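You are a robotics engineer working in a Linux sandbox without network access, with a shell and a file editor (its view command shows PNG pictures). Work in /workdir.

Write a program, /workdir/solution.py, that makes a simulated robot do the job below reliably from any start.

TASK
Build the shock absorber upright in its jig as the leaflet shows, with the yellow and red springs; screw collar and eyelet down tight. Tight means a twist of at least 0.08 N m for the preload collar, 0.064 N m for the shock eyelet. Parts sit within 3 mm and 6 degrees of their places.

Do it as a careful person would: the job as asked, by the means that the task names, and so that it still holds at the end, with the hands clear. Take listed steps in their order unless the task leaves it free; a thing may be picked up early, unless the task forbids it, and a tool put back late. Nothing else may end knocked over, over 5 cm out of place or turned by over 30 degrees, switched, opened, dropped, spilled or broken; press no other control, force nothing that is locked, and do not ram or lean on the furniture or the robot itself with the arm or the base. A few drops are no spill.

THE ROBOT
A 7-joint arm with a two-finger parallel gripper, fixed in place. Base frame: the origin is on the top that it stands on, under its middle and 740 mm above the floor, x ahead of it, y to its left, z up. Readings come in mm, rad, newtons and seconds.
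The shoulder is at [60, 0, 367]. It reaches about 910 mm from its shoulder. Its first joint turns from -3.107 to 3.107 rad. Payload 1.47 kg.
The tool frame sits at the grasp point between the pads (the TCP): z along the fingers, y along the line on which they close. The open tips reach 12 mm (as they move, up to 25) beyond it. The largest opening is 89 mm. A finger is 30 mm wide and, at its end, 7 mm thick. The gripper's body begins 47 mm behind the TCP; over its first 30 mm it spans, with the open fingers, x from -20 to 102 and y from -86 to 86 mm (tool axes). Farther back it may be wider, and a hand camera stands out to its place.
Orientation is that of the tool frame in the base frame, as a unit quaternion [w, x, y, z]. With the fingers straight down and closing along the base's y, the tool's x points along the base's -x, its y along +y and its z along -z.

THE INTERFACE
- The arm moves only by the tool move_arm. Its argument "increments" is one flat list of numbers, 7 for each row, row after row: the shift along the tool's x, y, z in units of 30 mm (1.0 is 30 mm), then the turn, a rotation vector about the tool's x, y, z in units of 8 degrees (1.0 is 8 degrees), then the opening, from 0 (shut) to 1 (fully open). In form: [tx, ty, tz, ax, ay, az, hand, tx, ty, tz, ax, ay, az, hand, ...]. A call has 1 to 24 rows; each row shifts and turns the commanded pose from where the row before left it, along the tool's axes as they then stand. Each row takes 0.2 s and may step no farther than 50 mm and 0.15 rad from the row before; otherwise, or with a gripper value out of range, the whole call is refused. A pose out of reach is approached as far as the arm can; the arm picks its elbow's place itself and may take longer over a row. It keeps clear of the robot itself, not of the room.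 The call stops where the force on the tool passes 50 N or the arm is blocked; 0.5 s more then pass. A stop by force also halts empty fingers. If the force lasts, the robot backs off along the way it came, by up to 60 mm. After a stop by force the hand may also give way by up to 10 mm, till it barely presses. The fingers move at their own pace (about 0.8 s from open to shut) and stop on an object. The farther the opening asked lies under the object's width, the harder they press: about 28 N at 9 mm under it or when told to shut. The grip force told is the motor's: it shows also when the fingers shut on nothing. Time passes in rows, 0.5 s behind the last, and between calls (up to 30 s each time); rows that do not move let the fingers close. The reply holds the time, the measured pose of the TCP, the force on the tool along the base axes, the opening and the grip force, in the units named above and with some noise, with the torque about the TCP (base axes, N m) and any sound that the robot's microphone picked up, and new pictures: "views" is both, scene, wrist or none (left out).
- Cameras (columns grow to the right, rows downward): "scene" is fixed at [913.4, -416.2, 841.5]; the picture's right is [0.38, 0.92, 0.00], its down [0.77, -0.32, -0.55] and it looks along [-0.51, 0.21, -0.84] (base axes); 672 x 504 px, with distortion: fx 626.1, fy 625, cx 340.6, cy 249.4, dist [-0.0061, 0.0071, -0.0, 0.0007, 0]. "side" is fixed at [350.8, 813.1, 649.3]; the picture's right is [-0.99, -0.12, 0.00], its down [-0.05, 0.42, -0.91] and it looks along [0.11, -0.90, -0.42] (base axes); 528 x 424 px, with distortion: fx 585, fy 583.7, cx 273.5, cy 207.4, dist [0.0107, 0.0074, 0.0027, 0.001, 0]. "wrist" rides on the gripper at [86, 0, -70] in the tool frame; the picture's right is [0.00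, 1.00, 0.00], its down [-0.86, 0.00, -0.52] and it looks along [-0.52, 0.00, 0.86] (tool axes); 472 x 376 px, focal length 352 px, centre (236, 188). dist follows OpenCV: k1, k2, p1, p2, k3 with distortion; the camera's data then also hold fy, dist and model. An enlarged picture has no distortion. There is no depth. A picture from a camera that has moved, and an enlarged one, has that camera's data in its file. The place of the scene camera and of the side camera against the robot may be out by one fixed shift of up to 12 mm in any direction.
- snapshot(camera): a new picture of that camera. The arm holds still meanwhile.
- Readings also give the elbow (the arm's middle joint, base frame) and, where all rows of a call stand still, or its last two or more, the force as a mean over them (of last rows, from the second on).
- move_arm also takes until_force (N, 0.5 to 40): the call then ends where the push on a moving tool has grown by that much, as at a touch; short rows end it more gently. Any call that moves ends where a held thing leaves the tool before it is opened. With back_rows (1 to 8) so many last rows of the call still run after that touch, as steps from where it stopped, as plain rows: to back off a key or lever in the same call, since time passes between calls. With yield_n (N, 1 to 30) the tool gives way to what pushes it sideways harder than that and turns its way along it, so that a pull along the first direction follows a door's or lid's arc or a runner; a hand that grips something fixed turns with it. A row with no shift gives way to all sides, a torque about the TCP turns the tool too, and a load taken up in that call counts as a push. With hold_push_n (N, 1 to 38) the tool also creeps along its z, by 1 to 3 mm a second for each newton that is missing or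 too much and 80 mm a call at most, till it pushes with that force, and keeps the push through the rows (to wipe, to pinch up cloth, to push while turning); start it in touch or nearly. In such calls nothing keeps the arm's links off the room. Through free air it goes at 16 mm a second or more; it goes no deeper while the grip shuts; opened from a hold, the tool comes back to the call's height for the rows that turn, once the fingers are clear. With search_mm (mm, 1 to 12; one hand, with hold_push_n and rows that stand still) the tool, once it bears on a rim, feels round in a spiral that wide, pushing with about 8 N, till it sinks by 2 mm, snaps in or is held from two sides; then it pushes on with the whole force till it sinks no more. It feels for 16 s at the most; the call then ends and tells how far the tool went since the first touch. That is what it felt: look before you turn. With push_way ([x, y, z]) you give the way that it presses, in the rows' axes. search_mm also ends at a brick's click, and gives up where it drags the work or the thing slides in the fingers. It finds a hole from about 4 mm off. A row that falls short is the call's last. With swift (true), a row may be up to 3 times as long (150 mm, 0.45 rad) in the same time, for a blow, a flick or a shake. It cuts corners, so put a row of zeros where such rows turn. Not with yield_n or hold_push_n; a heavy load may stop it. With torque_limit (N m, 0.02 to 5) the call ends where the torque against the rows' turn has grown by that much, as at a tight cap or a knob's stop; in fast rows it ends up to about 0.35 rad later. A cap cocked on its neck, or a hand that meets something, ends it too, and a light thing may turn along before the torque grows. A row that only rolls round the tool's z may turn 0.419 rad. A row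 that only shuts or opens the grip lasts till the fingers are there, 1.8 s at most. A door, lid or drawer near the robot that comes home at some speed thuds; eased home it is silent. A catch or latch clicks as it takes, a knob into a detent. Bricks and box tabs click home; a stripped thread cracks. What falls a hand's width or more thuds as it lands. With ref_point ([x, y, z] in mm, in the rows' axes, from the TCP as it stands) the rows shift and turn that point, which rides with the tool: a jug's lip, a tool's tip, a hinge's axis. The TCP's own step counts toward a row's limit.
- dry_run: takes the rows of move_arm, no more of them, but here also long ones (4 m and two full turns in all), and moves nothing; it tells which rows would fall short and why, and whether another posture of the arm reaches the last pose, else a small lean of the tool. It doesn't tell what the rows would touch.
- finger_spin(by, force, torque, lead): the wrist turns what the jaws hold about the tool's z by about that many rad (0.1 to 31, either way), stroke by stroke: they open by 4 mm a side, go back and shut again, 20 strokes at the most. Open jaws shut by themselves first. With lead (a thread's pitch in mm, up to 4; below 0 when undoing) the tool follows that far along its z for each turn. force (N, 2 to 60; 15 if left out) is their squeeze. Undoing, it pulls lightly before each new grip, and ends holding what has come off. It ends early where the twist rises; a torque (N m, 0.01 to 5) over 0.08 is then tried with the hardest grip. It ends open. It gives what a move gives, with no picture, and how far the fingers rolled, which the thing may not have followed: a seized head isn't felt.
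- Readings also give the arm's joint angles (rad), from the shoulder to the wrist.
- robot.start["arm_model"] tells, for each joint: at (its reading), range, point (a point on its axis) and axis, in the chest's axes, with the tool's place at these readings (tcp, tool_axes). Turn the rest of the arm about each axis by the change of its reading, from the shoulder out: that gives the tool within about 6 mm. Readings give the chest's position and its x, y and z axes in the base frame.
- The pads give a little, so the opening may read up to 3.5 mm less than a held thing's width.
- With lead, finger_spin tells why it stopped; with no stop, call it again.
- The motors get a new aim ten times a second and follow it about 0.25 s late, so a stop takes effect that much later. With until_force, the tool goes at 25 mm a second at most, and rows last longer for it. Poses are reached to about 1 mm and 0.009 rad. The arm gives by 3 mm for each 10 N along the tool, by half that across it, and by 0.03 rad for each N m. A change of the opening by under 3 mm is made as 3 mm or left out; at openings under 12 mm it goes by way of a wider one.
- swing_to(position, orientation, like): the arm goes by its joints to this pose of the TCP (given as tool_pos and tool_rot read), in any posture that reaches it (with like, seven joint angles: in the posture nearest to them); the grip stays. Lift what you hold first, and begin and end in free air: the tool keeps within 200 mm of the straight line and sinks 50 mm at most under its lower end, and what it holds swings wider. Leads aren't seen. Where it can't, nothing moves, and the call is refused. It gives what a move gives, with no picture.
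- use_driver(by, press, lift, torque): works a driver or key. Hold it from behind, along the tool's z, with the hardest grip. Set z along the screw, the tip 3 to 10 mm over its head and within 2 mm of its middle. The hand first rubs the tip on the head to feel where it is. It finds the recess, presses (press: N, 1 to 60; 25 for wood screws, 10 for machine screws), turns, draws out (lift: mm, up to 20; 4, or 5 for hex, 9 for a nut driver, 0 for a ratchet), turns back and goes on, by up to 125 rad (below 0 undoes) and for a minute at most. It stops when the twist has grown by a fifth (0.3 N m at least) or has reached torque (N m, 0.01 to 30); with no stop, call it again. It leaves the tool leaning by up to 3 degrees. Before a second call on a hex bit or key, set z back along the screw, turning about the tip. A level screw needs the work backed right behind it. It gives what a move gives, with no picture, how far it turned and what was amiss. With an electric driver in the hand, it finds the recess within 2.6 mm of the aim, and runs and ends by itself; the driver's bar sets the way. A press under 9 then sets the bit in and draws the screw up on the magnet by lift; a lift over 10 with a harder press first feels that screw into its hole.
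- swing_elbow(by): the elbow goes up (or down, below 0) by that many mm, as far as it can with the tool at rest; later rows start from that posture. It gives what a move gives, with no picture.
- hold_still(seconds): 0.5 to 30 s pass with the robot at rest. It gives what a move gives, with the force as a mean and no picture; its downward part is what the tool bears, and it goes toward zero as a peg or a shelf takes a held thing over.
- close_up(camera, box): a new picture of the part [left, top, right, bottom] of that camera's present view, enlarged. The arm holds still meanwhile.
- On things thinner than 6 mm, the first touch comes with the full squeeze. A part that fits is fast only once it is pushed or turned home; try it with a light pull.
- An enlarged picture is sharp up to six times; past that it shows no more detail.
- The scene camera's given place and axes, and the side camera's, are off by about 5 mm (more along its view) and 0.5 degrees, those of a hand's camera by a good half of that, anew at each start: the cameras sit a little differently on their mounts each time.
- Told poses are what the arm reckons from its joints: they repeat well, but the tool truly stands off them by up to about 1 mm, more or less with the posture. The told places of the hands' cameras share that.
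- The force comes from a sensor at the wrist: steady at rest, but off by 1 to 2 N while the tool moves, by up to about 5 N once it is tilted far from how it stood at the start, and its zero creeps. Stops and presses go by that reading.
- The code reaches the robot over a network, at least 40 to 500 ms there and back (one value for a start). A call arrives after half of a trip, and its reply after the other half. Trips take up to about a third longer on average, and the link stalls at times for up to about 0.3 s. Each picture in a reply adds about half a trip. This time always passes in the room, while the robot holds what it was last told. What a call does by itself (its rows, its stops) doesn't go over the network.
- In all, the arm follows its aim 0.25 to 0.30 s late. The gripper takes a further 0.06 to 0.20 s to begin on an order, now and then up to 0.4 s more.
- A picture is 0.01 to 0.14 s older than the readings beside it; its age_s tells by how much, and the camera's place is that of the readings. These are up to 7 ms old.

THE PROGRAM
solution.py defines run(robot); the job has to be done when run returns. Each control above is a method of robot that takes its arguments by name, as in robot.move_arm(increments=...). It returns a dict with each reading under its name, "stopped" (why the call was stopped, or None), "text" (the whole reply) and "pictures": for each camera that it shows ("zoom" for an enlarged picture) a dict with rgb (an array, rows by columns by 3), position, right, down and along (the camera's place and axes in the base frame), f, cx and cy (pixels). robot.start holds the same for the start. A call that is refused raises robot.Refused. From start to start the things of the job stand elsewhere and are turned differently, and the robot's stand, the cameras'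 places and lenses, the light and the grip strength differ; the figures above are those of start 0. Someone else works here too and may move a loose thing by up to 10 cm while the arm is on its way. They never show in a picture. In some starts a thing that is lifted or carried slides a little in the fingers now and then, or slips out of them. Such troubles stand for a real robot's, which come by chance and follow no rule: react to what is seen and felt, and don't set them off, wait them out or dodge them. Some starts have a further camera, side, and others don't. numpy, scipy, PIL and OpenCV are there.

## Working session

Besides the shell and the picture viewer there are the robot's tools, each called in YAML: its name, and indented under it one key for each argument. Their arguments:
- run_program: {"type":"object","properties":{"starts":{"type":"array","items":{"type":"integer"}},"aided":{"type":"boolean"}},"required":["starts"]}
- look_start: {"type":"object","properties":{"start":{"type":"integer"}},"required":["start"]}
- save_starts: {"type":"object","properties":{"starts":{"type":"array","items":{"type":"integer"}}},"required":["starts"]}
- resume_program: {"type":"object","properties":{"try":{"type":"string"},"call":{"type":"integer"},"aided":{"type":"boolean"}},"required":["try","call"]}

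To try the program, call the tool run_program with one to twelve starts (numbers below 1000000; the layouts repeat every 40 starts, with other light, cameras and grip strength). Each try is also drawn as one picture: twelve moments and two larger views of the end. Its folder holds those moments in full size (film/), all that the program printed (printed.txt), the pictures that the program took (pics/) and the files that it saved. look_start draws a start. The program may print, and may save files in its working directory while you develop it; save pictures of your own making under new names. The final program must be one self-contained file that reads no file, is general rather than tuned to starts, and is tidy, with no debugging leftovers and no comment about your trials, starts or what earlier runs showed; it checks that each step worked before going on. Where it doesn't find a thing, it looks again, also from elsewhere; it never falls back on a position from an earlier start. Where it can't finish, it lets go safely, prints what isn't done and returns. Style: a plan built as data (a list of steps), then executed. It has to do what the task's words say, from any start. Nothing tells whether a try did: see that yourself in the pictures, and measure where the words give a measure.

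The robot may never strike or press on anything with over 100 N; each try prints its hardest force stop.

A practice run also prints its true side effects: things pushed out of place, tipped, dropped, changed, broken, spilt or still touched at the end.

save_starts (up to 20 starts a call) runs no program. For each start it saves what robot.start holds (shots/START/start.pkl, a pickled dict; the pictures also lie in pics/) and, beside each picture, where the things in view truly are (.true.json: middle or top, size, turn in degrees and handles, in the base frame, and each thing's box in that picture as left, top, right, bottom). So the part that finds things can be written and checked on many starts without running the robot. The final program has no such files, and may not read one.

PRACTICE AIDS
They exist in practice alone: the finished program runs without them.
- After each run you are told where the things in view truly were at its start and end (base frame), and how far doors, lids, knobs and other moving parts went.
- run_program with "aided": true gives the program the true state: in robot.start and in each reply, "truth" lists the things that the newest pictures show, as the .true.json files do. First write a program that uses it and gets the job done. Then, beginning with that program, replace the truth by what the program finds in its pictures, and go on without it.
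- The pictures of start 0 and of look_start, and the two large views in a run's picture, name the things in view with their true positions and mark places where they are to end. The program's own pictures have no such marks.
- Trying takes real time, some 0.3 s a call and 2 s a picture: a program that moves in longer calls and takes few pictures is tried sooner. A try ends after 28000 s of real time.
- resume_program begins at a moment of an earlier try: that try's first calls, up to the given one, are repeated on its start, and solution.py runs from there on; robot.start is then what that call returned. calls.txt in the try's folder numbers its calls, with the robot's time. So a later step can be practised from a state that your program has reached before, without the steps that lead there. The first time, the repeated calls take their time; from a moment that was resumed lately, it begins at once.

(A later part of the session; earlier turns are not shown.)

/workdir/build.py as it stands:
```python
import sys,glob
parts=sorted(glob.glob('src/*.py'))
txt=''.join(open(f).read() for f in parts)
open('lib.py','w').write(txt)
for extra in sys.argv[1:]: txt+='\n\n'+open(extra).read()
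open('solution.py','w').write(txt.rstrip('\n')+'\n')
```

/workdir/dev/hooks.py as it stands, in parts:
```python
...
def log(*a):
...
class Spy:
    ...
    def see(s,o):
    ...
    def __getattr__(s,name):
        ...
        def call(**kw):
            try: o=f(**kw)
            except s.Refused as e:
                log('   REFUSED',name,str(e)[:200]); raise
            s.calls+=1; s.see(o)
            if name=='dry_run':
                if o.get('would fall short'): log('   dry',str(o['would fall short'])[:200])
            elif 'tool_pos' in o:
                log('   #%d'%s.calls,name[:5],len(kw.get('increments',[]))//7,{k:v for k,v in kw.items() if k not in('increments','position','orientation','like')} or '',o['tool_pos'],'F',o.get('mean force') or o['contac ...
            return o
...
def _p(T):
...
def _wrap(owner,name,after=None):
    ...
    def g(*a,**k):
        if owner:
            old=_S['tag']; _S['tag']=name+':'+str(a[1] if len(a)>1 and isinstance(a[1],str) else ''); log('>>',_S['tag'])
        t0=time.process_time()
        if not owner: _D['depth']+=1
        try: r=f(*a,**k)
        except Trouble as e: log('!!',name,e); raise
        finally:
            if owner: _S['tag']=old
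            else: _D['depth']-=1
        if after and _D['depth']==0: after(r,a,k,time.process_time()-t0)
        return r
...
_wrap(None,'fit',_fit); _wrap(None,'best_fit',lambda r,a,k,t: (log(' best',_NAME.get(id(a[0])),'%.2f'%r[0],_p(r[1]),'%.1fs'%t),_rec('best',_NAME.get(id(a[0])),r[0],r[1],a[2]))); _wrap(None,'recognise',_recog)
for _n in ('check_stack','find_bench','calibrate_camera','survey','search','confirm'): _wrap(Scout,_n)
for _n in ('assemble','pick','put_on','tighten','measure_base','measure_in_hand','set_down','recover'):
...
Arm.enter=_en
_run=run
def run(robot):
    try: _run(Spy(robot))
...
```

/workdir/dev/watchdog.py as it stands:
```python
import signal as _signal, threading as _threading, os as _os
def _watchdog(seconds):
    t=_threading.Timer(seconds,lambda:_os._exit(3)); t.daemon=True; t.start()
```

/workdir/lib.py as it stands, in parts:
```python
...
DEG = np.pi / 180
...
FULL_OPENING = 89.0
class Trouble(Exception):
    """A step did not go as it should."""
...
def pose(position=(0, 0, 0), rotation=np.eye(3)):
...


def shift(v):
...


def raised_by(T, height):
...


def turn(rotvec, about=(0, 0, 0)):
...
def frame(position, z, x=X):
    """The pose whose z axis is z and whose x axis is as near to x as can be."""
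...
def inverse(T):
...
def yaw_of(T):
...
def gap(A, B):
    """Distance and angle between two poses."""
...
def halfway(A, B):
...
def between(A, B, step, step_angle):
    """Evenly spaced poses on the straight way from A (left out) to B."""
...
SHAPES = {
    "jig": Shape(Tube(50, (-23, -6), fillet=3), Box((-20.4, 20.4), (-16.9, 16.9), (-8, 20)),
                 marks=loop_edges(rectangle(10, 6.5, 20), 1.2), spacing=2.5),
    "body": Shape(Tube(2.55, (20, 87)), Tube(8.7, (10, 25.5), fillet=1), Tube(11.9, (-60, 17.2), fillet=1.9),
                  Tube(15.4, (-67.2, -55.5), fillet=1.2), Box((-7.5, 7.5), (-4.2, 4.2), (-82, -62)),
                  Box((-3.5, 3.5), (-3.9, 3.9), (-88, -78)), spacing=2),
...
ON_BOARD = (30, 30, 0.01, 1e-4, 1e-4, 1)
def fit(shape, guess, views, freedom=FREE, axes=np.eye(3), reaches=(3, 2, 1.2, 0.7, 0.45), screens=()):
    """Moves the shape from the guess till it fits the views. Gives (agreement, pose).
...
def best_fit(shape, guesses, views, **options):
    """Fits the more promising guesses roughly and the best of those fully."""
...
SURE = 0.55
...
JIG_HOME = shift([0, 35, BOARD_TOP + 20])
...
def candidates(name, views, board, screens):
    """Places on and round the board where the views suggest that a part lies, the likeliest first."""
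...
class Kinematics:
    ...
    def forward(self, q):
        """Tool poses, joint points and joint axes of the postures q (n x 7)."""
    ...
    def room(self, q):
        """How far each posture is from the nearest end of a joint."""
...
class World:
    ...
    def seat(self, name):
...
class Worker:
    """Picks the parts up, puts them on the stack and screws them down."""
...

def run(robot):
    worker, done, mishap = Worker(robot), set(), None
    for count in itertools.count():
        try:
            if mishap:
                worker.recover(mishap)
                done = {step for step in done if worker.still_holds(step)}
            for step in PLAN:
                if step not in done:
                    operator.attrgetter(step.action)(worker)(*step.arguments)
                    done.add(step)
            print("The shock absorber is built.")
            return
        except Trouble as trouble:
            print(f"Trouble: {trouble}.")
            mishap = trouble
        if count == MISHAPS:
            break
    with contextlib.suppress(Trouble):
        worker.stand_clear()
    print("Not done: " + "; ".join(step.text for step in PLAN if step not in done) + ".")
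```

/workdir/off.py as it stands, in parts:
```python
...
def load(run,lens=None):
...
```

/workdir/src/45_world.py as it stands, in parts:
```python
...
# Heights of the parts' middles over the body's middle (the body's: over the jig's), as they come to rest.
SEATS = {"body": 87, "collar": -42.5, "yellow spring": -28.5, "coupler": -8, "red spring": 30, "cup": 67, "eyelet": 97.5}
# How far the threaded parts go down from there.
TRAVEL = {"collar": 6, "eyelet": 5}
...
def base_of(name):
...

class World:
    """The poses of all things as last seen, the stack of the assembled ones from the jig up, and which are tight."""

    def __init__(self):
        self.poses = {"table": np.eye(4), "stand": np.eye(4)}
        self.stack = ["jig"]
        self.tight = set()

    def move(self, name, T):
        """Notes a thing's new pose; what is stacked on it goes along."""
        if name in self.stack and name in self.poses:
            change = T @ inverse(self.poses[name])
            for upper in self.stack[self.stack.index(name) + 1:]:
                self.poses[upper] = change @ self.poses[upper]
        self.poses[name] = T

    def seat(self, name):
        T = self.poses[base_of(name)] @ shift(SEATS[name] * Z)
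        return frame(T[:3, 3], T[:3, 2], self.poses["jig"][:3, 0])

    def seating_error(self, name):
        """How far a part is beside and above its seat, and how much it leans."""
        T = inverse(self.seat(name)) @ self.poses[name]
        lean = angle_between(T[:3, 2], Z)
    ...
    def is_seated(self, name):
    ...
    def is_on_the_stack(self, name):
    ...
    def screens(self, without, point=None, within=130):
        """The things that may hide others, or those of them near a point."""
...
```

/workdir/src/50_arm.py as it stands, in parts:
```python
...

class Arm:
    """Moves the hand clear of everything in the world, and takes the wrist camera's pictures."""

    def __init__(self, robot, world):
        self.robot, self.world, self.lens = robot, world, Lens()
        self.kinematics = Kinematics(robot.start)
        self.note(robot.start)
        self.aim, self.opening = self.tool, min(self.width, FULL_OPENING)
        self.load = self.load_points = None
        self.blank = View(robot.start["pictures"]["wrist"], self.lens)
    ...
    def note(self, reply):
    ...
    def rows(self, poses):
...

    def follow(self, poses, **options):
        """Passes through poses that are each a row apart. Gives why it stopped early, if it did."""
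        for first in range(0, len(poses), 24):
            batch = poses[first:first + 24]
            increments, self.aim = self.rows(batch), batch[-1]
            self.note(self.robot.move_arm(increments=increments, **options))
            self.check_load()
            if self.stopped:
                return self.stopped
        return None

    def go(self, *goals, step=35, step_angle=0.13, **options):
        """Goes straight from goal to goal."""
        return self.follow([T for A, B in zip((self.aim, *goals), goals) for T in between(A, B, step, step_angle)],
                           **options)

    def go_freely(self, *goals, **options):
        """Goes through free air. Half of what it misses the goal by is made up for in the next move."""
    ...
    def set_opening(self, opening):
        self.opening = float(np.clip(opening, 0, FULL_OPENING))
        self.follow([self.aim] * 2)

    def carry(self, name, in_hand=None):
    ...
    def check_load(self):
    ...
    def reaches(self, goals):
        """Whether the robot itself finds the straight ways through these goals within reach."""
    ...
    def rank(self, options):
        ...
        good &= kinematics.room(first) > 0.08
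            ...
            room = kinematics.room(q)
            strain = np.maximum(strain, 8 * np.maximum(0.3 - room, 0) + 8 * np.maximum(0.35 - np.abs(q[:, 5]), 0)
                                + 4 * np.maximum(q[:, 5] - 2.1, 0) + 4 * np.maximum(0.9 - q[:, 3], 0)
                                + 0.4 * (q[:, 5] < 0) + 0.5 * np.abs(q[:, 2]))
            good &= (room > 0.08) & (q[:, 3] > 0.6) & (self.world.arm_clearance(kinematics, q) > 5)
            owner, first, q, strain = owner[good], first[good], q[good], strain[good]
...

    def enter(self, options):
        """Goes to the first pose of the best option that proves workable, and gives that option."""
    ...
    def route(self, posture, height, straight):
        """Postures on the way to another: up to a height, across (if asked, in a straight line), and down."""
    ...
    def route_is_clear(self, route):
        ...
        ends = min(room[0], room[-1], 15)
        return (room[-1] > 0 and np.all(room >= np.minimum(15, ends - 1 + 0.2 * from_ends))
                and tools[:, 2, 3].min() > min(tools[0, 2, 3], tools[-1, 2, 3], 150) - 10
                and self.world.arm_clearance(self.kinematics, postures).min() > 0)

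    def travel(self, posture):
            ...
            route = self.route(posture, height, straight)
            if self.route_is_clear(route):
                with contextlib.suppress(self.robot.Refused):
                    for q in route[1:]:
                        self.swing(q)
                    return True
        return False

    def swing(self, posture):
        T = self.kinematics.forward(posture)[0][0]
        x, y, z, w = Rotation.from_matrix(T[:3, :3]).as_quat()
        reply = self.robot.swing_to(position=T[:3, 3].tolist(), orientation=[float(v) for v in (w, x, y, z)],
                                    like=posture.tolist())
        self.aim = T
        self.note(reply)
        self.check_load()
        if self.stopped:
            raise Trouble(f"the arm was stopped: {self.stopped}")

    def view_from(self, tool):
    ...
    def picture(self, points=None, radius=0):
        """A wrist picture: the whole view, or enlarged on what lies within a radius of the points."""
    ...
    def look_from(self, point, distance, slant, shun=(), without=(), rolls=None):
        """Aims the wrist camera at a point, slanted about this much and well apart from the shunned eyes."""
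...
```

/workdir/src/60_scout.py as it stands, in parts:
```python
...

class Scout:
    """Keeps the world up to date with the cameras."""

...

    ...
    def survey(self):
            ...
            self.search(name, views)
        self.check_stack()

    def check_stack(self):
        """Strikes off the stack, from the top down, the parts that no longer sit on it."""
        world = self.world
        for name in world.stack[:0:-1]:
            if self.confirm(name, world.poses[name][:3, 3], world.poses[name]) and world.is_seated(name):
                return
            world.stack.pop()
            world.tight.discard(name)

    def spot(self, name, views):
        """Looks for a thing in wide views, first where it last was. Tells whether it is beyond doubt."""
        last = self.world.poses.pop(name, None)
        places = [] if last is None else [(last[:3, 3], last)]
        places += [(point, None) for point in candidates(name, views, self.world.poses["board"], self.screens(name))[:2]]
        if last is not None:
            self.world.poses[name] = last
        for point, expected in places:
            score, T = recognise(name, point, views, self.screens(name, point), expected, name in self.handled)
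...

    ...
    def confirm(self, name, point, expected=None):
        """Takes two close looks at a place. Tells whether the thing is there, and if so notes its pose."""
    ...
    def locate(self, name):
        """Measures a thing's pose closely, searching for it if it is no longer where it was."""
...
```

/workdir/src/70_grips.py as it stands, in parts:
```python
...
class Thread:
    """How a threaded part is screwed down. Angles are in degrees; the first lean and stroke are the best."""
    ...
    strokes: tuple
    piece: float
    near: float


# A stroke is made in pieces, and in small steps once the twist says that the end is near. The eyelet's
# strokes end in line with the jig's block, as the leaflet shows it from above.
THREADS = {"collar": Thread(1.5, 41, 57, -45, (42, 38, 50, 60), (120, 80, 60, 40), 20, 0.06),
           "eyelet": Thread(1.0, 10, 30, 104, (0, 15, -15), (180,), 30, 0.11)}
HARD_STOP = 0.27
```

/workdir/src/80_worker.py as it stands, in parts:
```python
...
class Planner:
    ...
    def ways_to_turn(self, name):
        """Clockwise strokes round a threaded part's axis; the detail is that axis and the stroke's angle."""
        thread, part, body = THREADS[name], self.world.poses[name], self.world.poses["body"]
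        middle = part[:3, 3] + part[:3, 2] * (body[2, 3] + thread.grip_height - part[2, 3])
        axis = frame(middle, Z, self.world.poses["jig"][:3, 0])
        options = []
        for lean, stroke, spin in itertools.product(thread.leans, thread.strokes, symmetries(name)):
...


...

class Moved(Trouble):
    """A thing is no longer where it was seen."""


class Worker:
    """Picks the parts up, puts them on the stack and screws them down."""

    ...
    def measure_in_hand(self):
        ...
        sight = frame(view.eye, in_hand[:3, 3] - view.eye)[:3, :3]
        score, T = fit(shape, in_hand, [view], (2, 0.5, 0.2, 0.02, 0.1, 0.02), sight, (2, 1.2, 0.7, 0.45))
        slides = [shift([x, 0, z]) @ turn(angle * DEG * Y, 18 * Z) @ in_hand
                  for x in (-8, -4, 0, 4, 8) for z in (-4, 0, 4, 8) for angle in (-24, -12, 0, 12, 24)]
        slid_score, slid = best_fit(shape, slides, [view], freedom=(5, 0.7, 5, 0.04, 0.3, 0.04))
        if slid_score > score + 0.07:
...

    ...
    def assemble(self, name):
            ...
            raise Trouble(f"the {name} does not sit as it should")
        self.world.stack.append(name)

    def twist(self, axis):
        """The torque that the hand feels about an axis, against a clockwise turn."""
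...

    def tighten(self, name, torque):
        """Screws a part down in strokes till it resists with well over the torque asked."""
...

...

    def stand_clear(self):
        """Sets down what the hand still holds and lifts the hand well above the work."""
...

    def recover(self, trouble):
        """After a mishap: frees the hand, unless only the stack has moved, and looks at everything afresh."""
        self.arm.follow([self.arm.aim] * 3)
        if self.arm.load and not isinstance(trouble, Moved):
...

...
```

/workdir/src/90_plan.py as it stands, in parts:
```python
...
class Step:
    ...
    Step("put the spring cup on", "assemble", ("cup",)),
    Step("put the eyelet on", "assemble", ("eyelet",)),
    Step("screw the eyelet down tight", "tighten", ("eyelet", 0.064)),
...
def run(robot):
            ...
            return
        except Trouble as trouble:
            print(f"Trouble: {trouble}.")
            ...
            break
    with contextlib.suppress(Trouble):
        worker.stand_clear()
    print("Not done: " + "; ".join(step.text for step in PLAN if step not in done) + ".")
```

```bash
cd /workdir && for s in 1 2 3 4 5 6 9 10 11 13; do echo -n "$s: "; grep -B1 ' seating ' runs/029_start$s/log.txt | grep ' rec ' | sed -E 's/.* rec ([a-z ]+) [01]\.[0-9]+ \[[^,]*,[^,]*, ([0-9.]+)\].*/\1 \2/' | sed 's/ spring//' | tr '\n' ' ' | cut -c1-150; echo; echo -n "    base: "; grep -E 'best (body|jig)|fit body' runs/029_start$s/log.txt | awk '$2=="best"||$2=="fit"' | sed -E 's/.*(best|fit) ([a-z ]+) [01]\.[0-9]+ \[[^,]*,[^,]*, ([0-9.]+)\].*/\3/' | awk '$1>100||($1>26.5&&$1<31)' | tr '\n' ' '; echo; done; for s in 1 3 4 6 9 10 11 13; do echo -n "$s moves: "; awk '/>> put_on/{n=$3; c=0} /until_force.*stopped/{c++} />> confirm/{if(n!=""){printf "%s:%d ",n,c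; n=""}}' runs/029_start$s/log.txt | sed 's/put_on://g'; echo; done
```

```text
1: body 115.8 collar 73.6 collar 67.5 yellow 87.0 coupler 107.4 red 146.1 cup 181.8 eyelet 212.9 eyelet 207.9 

    base: 28.3 115.3 114.2 113.7 114.5 114.5 115.1 
2: body 116.5 collar 73.3 collar 67.5 yellow 87.6 coupler 107.6 red 146.2 

    base: 28.3  128.3  best body 0.70 [-19.5, 1.2, -0.3] ax[-0.752, 0.017, -0.659] yaw173.6 0.9s 115.7 114.5 113.9 113.8 
3: body 115.9 collar 73.1 collar 67.1 yellow 86.7 coupler 107.3 red 145.9 red 145.8 cup 181.4 eyelet 212.5 eyelet 207.4 

    base:  128.8  fit body 0.77 [-17.5, -0.1, -1.0] ax[-0.67, -0.002, -0.742] yaw171.3 d [-0.0, -0.04, 0.1] r [0.16, 0.18, 0.08]  TRUE [578.0, 137.0, 102.0] tilt90 yaw-94.0 28.3  142.3  fit body 0.71 [-18.1, -0.6, -1.7] ax[-0.68, -0.007, -0.733] yaw172.3 d [-0.59, -0.5, -0.78] r [0.35, 0.73, 0.8]  TRUE [401.0, 24.0, 150.0] tilt0 yaw-180.0  142.3  best body 0.73 [-18.9, -0.5, -0.7] ax[-0.69, -0.005, -0.724] yaw173.8 0.7s 115.5 114.8 114.2 114.8 114.9 115.2 
4: body 115.9 collar 73.2 collar 67.1 collar 67.2 yellow 87.1 coupler 107.8 red 146.2 cup 182.2 eyelet 213.0 eyelet 208.1 

    base: 28.0  190.1  best body 0.62 [-19.7, 0.5, -1.1] ax[-0.775, 0.006, -0.632] yaw171.4 0.7s 115.2 114.5 114.0 114.2 114.7 114.6 115.2 
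5: body 116.3 collar 73.6 collar 67.5 collar 67.8 yellow 87.8 body 116.2 collar 63.5 body 116.0 collar 63.2 body 116.1 collar 63.4 

    base:  129.4  fit body 0.78 [-16.8, -0.1, -0.3] ax[-0.67, -0.0, -0.742] yaw-9.4 d [-0.16, -0.01, -0.12] r [0.51, 0.12, 0.42]  TRUE [578.0, 187.0, 101.0] tilt90 yaw-90.0 28.6  146.8  fit body 0.76 [-17.3, -0.4, -1.0] ax[-0.686, -0.007, -0.727] yaw-8.6 d [-0.54, -0.33, -0.74] r [0.23, 1.26, 0.79]  TRUE [399.0, 75.0, 150.0] tilt0 yaw180.0 115.6 114.7 113.9 
6: body 115.8 collar 72.7 collar 67.2 yellow 87.2 coupler 107.6 red 145.9 cup 182.5 eyelet 212.4 eyelet 207.2 

    base:  150.6  fit body 0.78 [-17.8, 0.3, -1.7] ax[-0.669, 0.002, -0.743] yaw173.3 d [-0.36, 0.19, -0.38] r [-0.85, -0.15, -0.87]  TRUE [678.0, 136.0, 101.0] tilt90 yaw-89.0  150.6  best body 0.81 [-18.9, 0.2, -0.2] ax[-0.683, 0.001, -0.73] yaw171.5 0.6s 28.3  169.8  fit body 0.71 [-18.2, 0.5, -2.2] ax[-0.681, 0.007, -0.732] yaw172.6 d [-0.42, 0.24, -0.52] r [-0.11, 0.9, -0.55]  TRUE [501.0, 25.0, 150.0] tilt0 yaw-178.0  169.8  best body 0.72 [-19.2, -0.3, -0.6] ax[-0.691, -0.004, -0.722] yaw172.3 0.7s 115.3 114.4 114.0 114.6 114.2 115.8 
9: body 115.8 collar 73.3 collar 67.3 yellow 87.7 coupler 107.2 red 146.3 cup 181.6 eyelet 212.4 eyelet 207.0 

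    base: 28.6 115.3 114.6 114.3 115.9 115.5 115.5 
10: body 115.6 collar 73.1 collar 67.2 yellow 87.0 coupler 107.0 red 146.0 cup 182.2 eyelet 212.7 eyelet 207.5 

    base:  112.4  fit body 0.75 [-18.2, -0.4, -0.6] ax[-0.667, -0.004, -0.745] yaw170.5 d [-0.48, -0.44, -0.57] r [-1.14, -0.16, -0.81]  TRUE [679.0, 285.0, 101.0] tilt90 yaw-91.0 28.2  129.2  fit body 0.76 [-18.2, 0.2, -0.4] ax[-0.674, 0.001, -0.739] yaw170.1 d [-0.03, 0.63, 0.14] r [0.07, 0.51, -0.33]  TRUE [501.0, 175.0, 150.0] tilt0 yaw0.0 114.8 113.8 113.4 114.2 113.9 114.0 
11: body 115.8 collar 73.3 collar 67.4 yellow 87.6 coupler 107.4 coupler 107.4 red 146.3 cup 181.8 eyelet 212.4 eyelet 207.7 

    base:  102.4  fit body 0.78 [-18.1, -0.3, -0.8] ax[-0.67, 0.002, -0.742] yaw165.2 d [-0.3, -0.35, -0.32] r [1.37, -0.17, 1.63]  TRUE [678.0, 86.0, 101.0] tilt90 yaw-89.0 28.2  117.5  fit body 0.69 [-18.7, 0.0, -1.5] ax[-0.683, -0.001, -0.731] yaw167.0 d [-0.56, 0.28, -0.77] r [0.95, 1.0, 1.26]  TRUE [499.0, -26.0, 150.0] tilt0 yaw176.0 115.2 114.7 114.3 114.9 114.7 115.7 
13: body 116.1 collar 73.5 collar 67.1 yellow 87.3 coupler 107.1 red 146.1 cup 182.2 eyelet 212.6 eyelet 207.4 

    base:  115.7  fit body 0.74 [-18.4, -0.4, -1.3] ax[-0.661, -0.001, -0.751] yaw-14.2 d [-0.41, -0.44, -0.43] r [0.62, -0.57, 0.98]  TRUE [628.0, 185.0, 101.0] tilt90 yaw-90.0 28.2  132.2  fit body 0.70 [-18.5, -0.3, -1.3] ax[-0.67, -0.004, -0.743] yaw-12.5 d [-0.14, 0.03, -0.0] r [0.79, 0.69, 1.15]  TRUE [451.0, 75.0, 150.0] tilt1 yaw-3.0 115.5 114.5 114.0 114.4 114.1 114.8 
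1 moves: body:1 collar:1 yellow:7 coupler:1 red:7 cup:1 eyelet:1 
3 moves: body:1 collar:1 yellow:7 coupler:1 red:1 cup:1 cup:1 eyelet:1 
4 moves: body:6 collar:1 yellow:15 yellow:7 coupler:2 red:1 cup:1 eyelet:1 
6 moves: body:1 collar:1 yellow:7 coupler:2 red:2 cup:1 eyelet:1 
9 moves: body:1 collar:1 yellow:1 coupler:1 red:2 cup:1 eyelet:1 
10 moves: body:1 collar:1 yellow:7 coupler:2 red:7 cup:1 eyelet:1 
11 moves: body:1 collar:1 yellow:7 coupler:1 red:1 red:1 cup:1 eyelet:1 
13 moves: body:1 collar:1 yellow:7 coupler:2 red:1 cup:1 eyelet:1 
```

```bash
cd /workdir && python3 - <<'E'
import re
def sub(f,a,b,n=1):
    s=open(f).read(); assert s.count(a)>=1,(f,a); open(f,'w').write(s.replace(a,b) if n==0 else s.replace(a,b,n))
# ---- world
f='src/45_world.py'
sub(f,'''SEATS = {"body": 87, "collar": -42.5, "yellow spring": -28.5, "coupler": -8, "red spring": 30, "cup": 67, "eyelet": 97.5}''',
'''SEATS = {"body": 87.3, "collar": -42, "yellow spring": -28, "coupler": -7.9, "red spring": 30.6, "cup": 66.8, "eyelet": 97.3}
BODY_HEIGHT = JIG_HOME[2, 3] + SEATS["body"]''')
sub(f,'''class World:
    """The poses of all things as last seen, the stack of the assembled ones from the jig up, and which are tight."""
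''','''def on_axis(T, height):
    """The point of a pose's z axis at a height."""
    return T[:3, 3] + T[:3, 2] * (height - T[2, 3]) / max(T[2, 2], 0.5)


class World:
    """The poses of all things as last seen, the stack of the assembled ones from the jig up,
    by how many degrees the threaded ones were turned, and which of these are tight."""
''')
sub(f,'''        self.tight = set()
''','''        self.turned, self.tight = {}, set()
''')
sub(f,'''                self.poses[upper] = change @ self.poses[upper]
        self.poses[name] = T
''','''                self.poses[upper] = change @ self.poses[upper]
            if name == "body" and T[2, 2] > 0.99:
                self.poses["jig"] = pose(on_axis(T, JIG_HOME[2, 3]), self.poses["jig"][:3, :3])
        self.poses[name] = T

    def strike_off(self, name):
        """Notes that a part, and so all above it, is not on the stack any more."""
        while name in self.stack:
            self.tight.discard(self.stack.pop())
''')
sub(f,'''        T = self.poses[base_of(name)] @ shift(SEATS[name] * Z)
        return frame(T[:3, 3], T[:3, 2], self.poses["jig"][:3, 0])
''','''        base, height = self.poses[base_of(name)], BODY_HEIGHT + (0 if name == "body" else SEATS[name])
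        return frame(on_axis(base, height), base[:3, 2], self.poses["jig"][:3, 0])
''')
# ---- arm
f='src/50_arm.py'
sub(f,'''    def follow(self, poses, **options):
        """Passes through poses that are each a row apart. Gives why it stopped early, if it did."""
        for first in range(0, len(poses), 24):
            batch = poses[first:first + 24]
            increments, self.aim = self.rows(batch), batch[-1]
            self.note(self.robot.move_arm(increments=increments, **options))
            self.check_load()
            if self.stopped:
                return self.stopped
        return None

    def go(self, *goals, step=35, step_angle=0.13, **options):
        """Goes straight from goal to goal."""
        return self.follow([T for A, B in zip((self.aim, *goals), goals) for T in between(A, B, step, step_angle)],
                           **options)
''','''    def go(self, *goals, step=35, **options):
        """Goes straight from goal to goal, a row at least for each. Gives why it stopped early, if it did."""
        poses = [T for A, B in zip((self.aim, *goals), goals) for T in between(A, B, step, 0.14)]
        for first in range(0, len(poses), 24):
            batch = poses[first:first + 24]
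            reply = self.robot.move_arm(increments=self.rows(batch), **options)
            self.aim = batch[-1]
            self.note(reply)
            self.check_load()
            if self.stopped:
                return self.stopped
        return None
''')
sub(f,'''        self.follow([self.aim] * 2)
''','''        self.go(self.aim, self.aim)
''')
sub(f,'''            strain = np.maximum(strain, 8 * np.maximum(0.3 - room, 0) + 8 * np.maximum(0.35 - np.abs(q[:, 5]), 0)
                                + 4 * np.maximum(q[:, 5] - 2.1, 0) + 4 * np.maximum(0.9 - q[:, 3], 0)
                                + 0.4 * (q[:, 5] < 0) + 0.5 * np.abs(q[:, 2]))
''','''            strain = np.maximum(strain, awkwardness(q) + 8 * np.maximum(0.3 - room, 0))
''')
sub(f,'''class Arm:
''','''def folding(q):
    """By how much postures draw the wrist in too close to the shoulder."""
    return np.maximum(np.maximum(q[:, 3] - 2.85, -0.7 - q[:, 1]), 0)


def awkwardness(q):
    """The cost of postures with the wrist straight or bent far, or the elbow stretched, folded or out to the side."""
    wrist = np.interp(q[:, 5], [-1.7, -1.2, -0.8, -0.35, 0, 0.35, 0.9, 1.7, 2.1, 3.1], [2, 0.7, 0.7, 1.3, 3.5, 0.7, 0, 0, 0.5, 4])
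    return wrist + 4 * np.maximum(0.9 - q[:, 3], 0) + 4 * folding(q) + 0.5 * np.abs(q[:, 2])


class Arm:
''')
sub(f,'''        return (room[-1] > 0 and np.all(room >= np.minimum(15, ends - 1 + 0.2 * from_ends))
''','''        return (room[-1] > 0 and np.all(room >= np.minimum(15, ends - 1 + 0.2 * from_ends))
                and folding(postures).max() < folding(postures[[0, -1]]).max() + 0.1
''')
sub(f,'''            if self.route_is_clear(route):
                with contextlib.suppress(self.robot.Refused):
                    for q in route[1:]:
                        self.swing(q)
                    return True
        return False

    def swing(self, posture):
        T = self.kinematics.forward(posture)[0][0]
        x, y, z, w = Rotation.from_matrix(T[:3, :3]).as_quat()
        reply = self.robot.swing_to(position=T[:3, 3].tolist(), orientation=[float(v) for v in (w, x, y, z)],
                                    like=posture.tolist())
        self.aim = T
        self.note(reply)
        self.check_load()
        if self.stopped:
            raise Trouble(f"the arm was stopped: {self.stopped}")
''','''            if self.route_is_clear(route) and all(self.swing(q) for q in route[1:]):
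                return True
        return False

    def swing(self, posture):
        """Goes to a posture by the joints, or failing that by rows along the same way. Tells whether it got there."""
        way = self.kinematics.forward(np.linspace(self.joints, posture, 7)[1:])[0]
        x, y, z, w = Rotation.from_matrix(way[-1, :3, :3]).as_quat().tolist()
        try:
            reply = self.robot.swing_to(position=way[-1, :3, 3].tolist(), orientation=[w, x, y, z], like=posture.tolist())
        except self.robot.Refused:
            if not self.reaches(way):
                return False
            self.go_freely(*way)
        else:
            self.aim = way[-1]
            self.note(reply)
            self.check_load()
            if self.stopped:
                raise Trouble(f"the arm was stopped: {self.stopped}")
        return np.abs(self.joints - posture).max() < 0.7
''')
# ---- scout
f='src/60_scout.py'
sub(f,'''        self.check_stack()

    def check_stack(self):
        """Strikes off the stack, from the top down, the parts that no longer sit on it."""
        world = self.world
        for name in world.stack[:0:-1]:
            if self.confirm(name, world.poses[name][:3, 3], world.poses[name]) and world.is_seated(name):
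                return
            world.stack.pop()
            world.tight.discard(name)
''','''        if not any(self.world.is_on_the_stack(name) for name in self.handled.difference(taken)):
            self.check_stack(views)

    def check_stack(self, views):
        """Strikes off the stack, from the top down, the parts that are seen not to sit on it."""
        world = self.world
        for name in world.stack[:0:-1]:
            if not self.confirm(name, world.poses[name][:3, 3], world.poses[name]):
                self.spot(name, views, where_it_was=False)
            if world.is_seated(name):
                return
            on_the_stack = world.is_on_the_stack(name)
            world.strike_off(name)
            if on_the_stack:
                return

    def measure_jig(self):
        """Sees from low on two sides how the jig is turned, since screwing may have dragged it round."""
        world, views = self.world, []
        last = world.poses["jig"]
        block = last[:3, 3] + 10 * Z
        for _ in range(2):
            self.arm.look_from(block, 220, 52 * DEG, [view.eye for view in views], ["fittings", *world.stack])
            views.append(self.arm.picture(block, 55))
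        guesses = [last @ turn(angle * DEG * Z) for angle in range(-36, 13, 4)]
        score, T = best_fit(SHAPES["jig"], guesses, views, freedom=ON_BOARD, screens=world.screens(["jig"], block))
        if score < SURE - 0.1:
            raise Moved("the jig is no longer where it was")
        world.poses["jig"] = T
''')
sub(f,'''    def spot(self, name, views):
        """Looks for a thing in wide views, first where it last was. Tells whether it is beyond doubt."""
        last = self.world.poses.pop(name, None)
        places = [] if last is None else [(last[:3, 3], last)]
        places += [(point, None) for point in candidates(name, views, self.world.poses["board"], self.screens(name))[:2]]
        if last is not None:
            self.world.poses[name] = last
''','''    def spot(self, name, views, where_it_was=True):
        """Looks for a thing in wide views, first where it last was. Tells whether it is beyond doubt."""
        last = self.world.poses.get(name)
        places = [(last[:3, 3], last)] if where_it_was and last is not None else []
        places += [(point, None) for point in candidates(name, views, self.world.poses["board"], self.screens(name))[:2]]
''')
sub(f,'''class Scout:
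''','''class Moved(Trouble):
    """A thing is no longer where it was seen."""


class Scout:
''')
# ---- grips
f='src/70_grips.py'
sub(f,'''    piece: float
    near: float
''','''    piece: float
    near: float
    readings: int
''')
sub(f,'''# A stroke is made in pieces, and in small steps once the twist says that the end is near. The eyelet's
# strokes end in line with the jig's block, as the leaflet shows it from above.
THREADS = {"collar": Thread(1.5, 41, 57, -45, (42, 38, 50, 60), (120, 80, 60, 40), 20, 0.06),
           "eyelet": Thread(1.0, 10, 30, 104, (0, 15, -15), (180,), 30, 0.11)}
''','''# A stroke is made in pieces, and in small steps once the twist or the count of turns says that the end is near.
# A part is tight after so many firm readings in a row. The eyelet's strokes end in line with the jig's block,
# as the leaflet shows it from above.
THREADS = {"collar": Thread(1.5, 41, 57, -45, (42, 38, 50, 60), (120, 80, 60, 40), 20, 0.1, 4),
           "eyelet": Thread(1.0, 10, 30, 104, (0, 15, -15), (180,), 30, 0.11, 1)}
''')
# ---- worker
f='src/80_worker.py'
sub(f,'''class Moved(Trouble):
    """A thing is no longer where it was seen."""


''','')
sub(f,'''        thread, part, body = THREADS[name], self.world.poses[name], self.world.poses["body"]
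        middle = part[:3, 3] + part[:3, 2] * (body[2, 3] + thread.grip_height - part[2, 3])
        axis = frame(middle, Z, self.world.poses["jig"][:3, 0])
''','''        thread = THREADS[name]
        axis = frame(on_axis(self.world.poses[name], BODY_HEIGHT + thread.grip_height), Z, self.world.poses["jig"][:3, 0])
''')
sub(f,'''        score, T = fit(shape, in_hand, [view], (2, 0.5, 0.2, 0.02, 0.1, 0.02), sight, (2, 1.2, 0.7, 0.45))
''','''        screens = [(other, inverse(self.arm.tool) @ T) for other, T in self.world.screens([], self.arm.tool[:3, 3], 60)]
        score, T = fit(shape, in_hand, [view], (2, 0.5, 0.2, 0.02, 0.1, 0.02), sight, (2, 1.2, 0.7, 0.45), screens)
''')
sub(f,'''freedom=(5, 0.7, 5, 0.04, 0.3, 0.04))''','''freedom=(5, 0.7, 5, 0.04, 0.3, 0.04), screens=screens)''')
s=open(f).read()
a=s.index('    def tighten(self, name, torque):'); b=s.index('    def stand_clear(self):')
s=s[:a]+'''    def screw_down(self, name, torque):
        """Turns a part in strokes till it resists with this torque. Tells whether it came to that."""
        arm, turned, thread = self.arm, self.world.turned, THREADS[name]
        full = 360 * TRAVEL[name] / thread.pitch
        arm.set_opening(thread.opening)
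        option = arm.enter(self.planner.ways_to_turn(name))
        axis, stroke = option.detail
        end = option.path[2]

        def sweep(start, stop):
            """Turns the hand between two places of the stroke, given in degrees before its end."""
            angles = np.linspace(start, stop, int(np.ceil(abs(stop - start) / 7.5)) + 1)[1:]
            stopped = arm.go(*(raised_by(axis, thread.pitch * a / 360) @ turn(a * DEG * Z) @ inverse(axis) @ end for a in angles))
            if stopped or gap(arm.aim, arm.tool)[1] > 4 * DEG:
                raise Trouble(f"the hand could not follow the {name} round")

        if arm.go(end, step=5, until_force=7):
            arm.go(option.path[0])
            raise Trouble(f"the fingers met something on the way to the {name}")
        # The sensor's zero depends on how the hand is turned, so it is noted along an empty stroke.
        angles = np.arange(0, stroke + 1, thread.piece)
        idle = [self.twist(axis)]
        for start, stop in zip(angles, angles[1:]):
            sweep(start, stop)
            idle.append(self.twist(axis))
        angle = stroke
        regrip = stroke if name == "collar" else min(20 + (yaw_of(inverse(axis) @ self.world.poses[name]) / DEG - 20) % 180, stroke)
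        twist = firm = 0
        limit = max(turned.setdefault(name, 0), full) + 400
        while firm < thread.readings and turned[name] < limit:
            sweep(angle, regrip)
            arm.aim = halfway(arm.aim, arm.tool)
            angle, regrip = regrip, stroke
            creep = self.twist(axis) - np.interp(angle, angles, idle)
            arm.set_opening(0)
            if abs(arm.width - thread.width) > 4:
                break
            while angle > 0 and twist < HARD_STOP and (name == "eyelet" or firm < thread.readings):
                step = min(angle, 5 if twist > thread.near or -40 <= turned[name] - full < 120 else thread.piece)
                sweep(angle, angle - step)
                angle, turned[name] = angle - step, turned[name] + step
                twist = self.twist(axis) - creep - np.interp(angle, angles, idle)
                firm = thread.readings if twist >= HARD_STOP else (firm + 1) * (twist > torque)
            arm.set_opening(thread.opening)
        arm.set_opening(thread.opening)
        arm.go_freely(arm.aim @ shift(-60 * Z), step=15)
        arm.set_opening(FULL_OPENING)
        return firm >= thread.readings

    def tighten(self, name, torque):
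        """Screws a part down with well over the torque asked, and checks that it went all the way."""
        world = self.world
        resisted = self.screw_down(name, 2.2 * torque)
        self.scout.locate(name)
        if not resisted or not world.is_seated(name) or world.seating_error(name)[1] > 1.5 - TRAVEL[name]:
            raise Trouble(f"the {name} is not screwed down tight")
        world.tight.add(name)

'''+s[b:]
s=s.replace('self.arm.follow([self.arm.aim] * 3)','self.arm.go(*[self.arm.aim] * 3)')
s=s.replace('''        self.world.stack.append(name)
''','''        self.world.stack.append(name)
        self.world.turned.pop(name, None)
''')
open(f,'w').write(s)
# ---- plan
f='src/90_plan.py'
sub(f,'''    Step("put the eyelet on",''','''    Step("see how the jig is turned", "scout.measure_jig"),
    Step("put the eyelet on",''')
sub(f,'''        except Trouble as trouble:''','''        except (Trouble, robot.Refused) as trouble:''')
sub(f,'''contextlib.suppress(Trouble):
        worker.stand_clear()''','''contextlib.suppress(Trouble, robot.Refused):
        worker.stand_clear()''')
E
grep -n 'follow(\|step_angle' src/*.py
python3 - <<'E'
import cv2,numpy as np
ims=[cv2.resize(cv2.imread(f'/workdir/shots/{s}/pics/000_side.png'),(440,350)) for s in (0,1,2,3,4,6)]
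cv2.imwrite('/workdir/tmp/m.png',np.vstack([np.hstack(ims[:3]),np.hstack(ims[3:])]))
E
```

```text
src/10_geometry.py:101:def between(A, B, step, step_angle):
src/10_geometry.py:104:    count = int(max(1, np.ceil(distance / step), np.ceil(angle / step_angle)))
```

View /workdir/tmp/m.png

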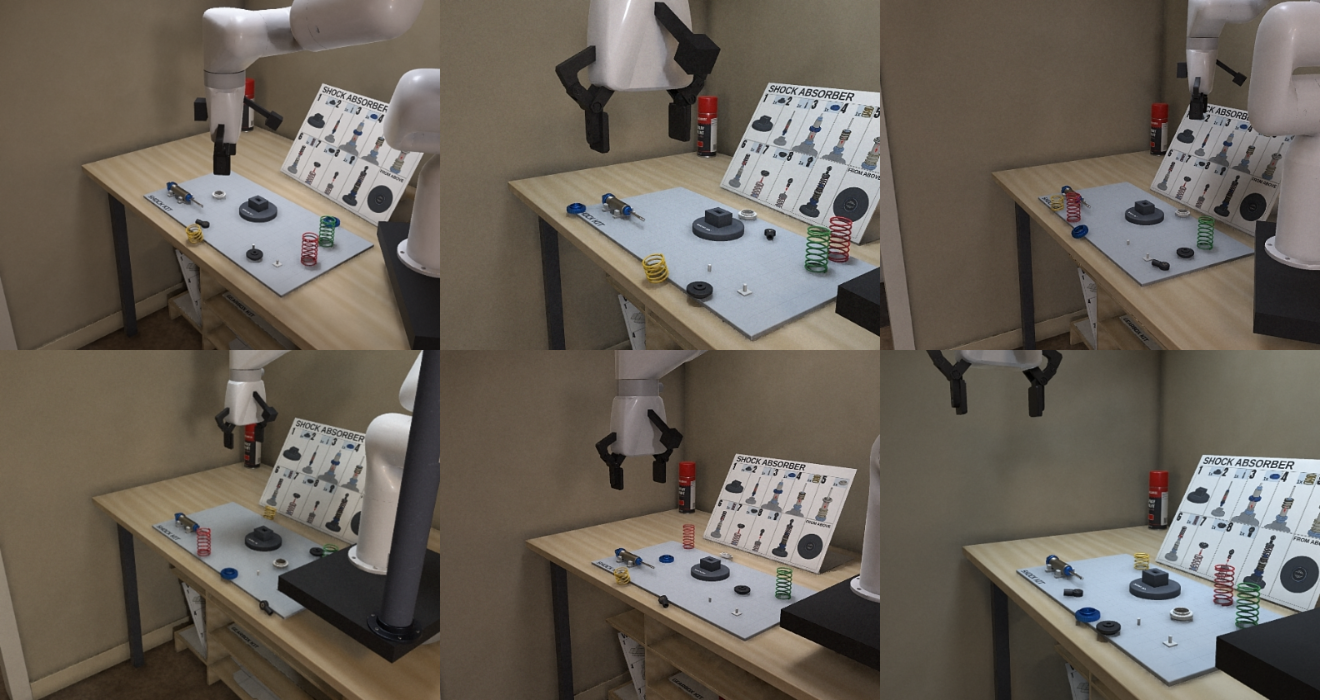

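```bash
cd /workdir && python3 - <<'E'
s=open('dev/hooks.py').read()
s=s.replace("log('   REFUSED',name,str(e)[:200]); raise","log('   REFUSED',name,str(e)[:100],np.array(kw.get('like',0))); raise")
s=s.replace("            s.calls+=1; s.see(o)\n","            s.calls+=1; s.see(o)\n            if name=='swing_to' and np.abs(np.array(o['joint angles'])-kw['like']).max()>0.35: log(' MISS',np.array(kw['like']),np.array(o['joint angles']))\n")
s=s.replace("('check_stack','find_bench',","('check_stack','measure_jig','find_bench',")
s=s.replace("def run(robot):\n","def run(robot):\n    _watchdog(3300)\n")
s=s.replace("_run=run\n","""_lg=Worker.let_go
def _letgo(self,opening):
    n=self.arm.load[0]; _lg(self,opening); log(' letgo',n,_p(self.world.poses[n]),'height %.1f'%(inverse(self.world.seat(n))@self.world.poses[n])[2,3])
Worker.let_go=_letgo
_run=run
""")
open('dev/hooks.py','w').write(open('dev/watchdog.py').read()+s)
E
python3 build.py dev/hooks.py && cd tmp && python3 -c "
import sys; sys.path.insert(0,'..'); import solution" && cd .. && (python3 -m pyflakes lib.py 2>&1 | head); timeout 100 python3 tmp/an3.py | head -8
```

```text
python3.13: No module named pyflakes
0.61 [-0.25 -0.31 -0.07  2.66  0.8   1.01 -2.14]
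     True [-0.04 -0.73 -0.12  2.84  1.11  0.42 -1.97] [451. -23. 369.]
     True [ 0.05 -0.46 -0.12  2.6   1.22  0.36 -2.02] [521. -14. 386.]
0.62 [-0.28 -0.18 -0.05  2.52  0.7   1.16 -2.3 ]
     True [-0.07 -0.7  -0.14  2.8   1.05  0.52 -2.08] [452. -23. 369.]
     True [ 0.03 -0.39 -0.11  2.53  1.17  0.43 -2.1 ] [536.  -1. 388.]
0.63 [-0.28 -0.06 -0.02  2.38  0.59  1.29 -2.44]
     True [-0.09 -0.66 -0.17  2.76  0.99  0.61 -2.2 ] [453. -23. 369.]
```

```bash
cd /workdir && python3 - <<'E'
f='src/90_plan.py'; s=open(f).read()
s=s.replace('except (Trouble, robot.Refused) as trouble:','except Exception as trouble:').replace('contextlib.suppress(Trouble, robot.Refused):','contextlib.suppress(Exception):')
open(f,'w').write(s)
s=open('dev/hooks.py').read()
s=s.replace("        except Trouble as e: log('!!',name,e); raise\n","        except Trouble as e: log('!!',name,e); raise\n        except Exception: log('!! CRASH',traceback.format_exc()); raise\n")
open('dev/hooks.py','w').write(s)
E
python3 build.py dev/hooks.py
```

```text
(no output)
```

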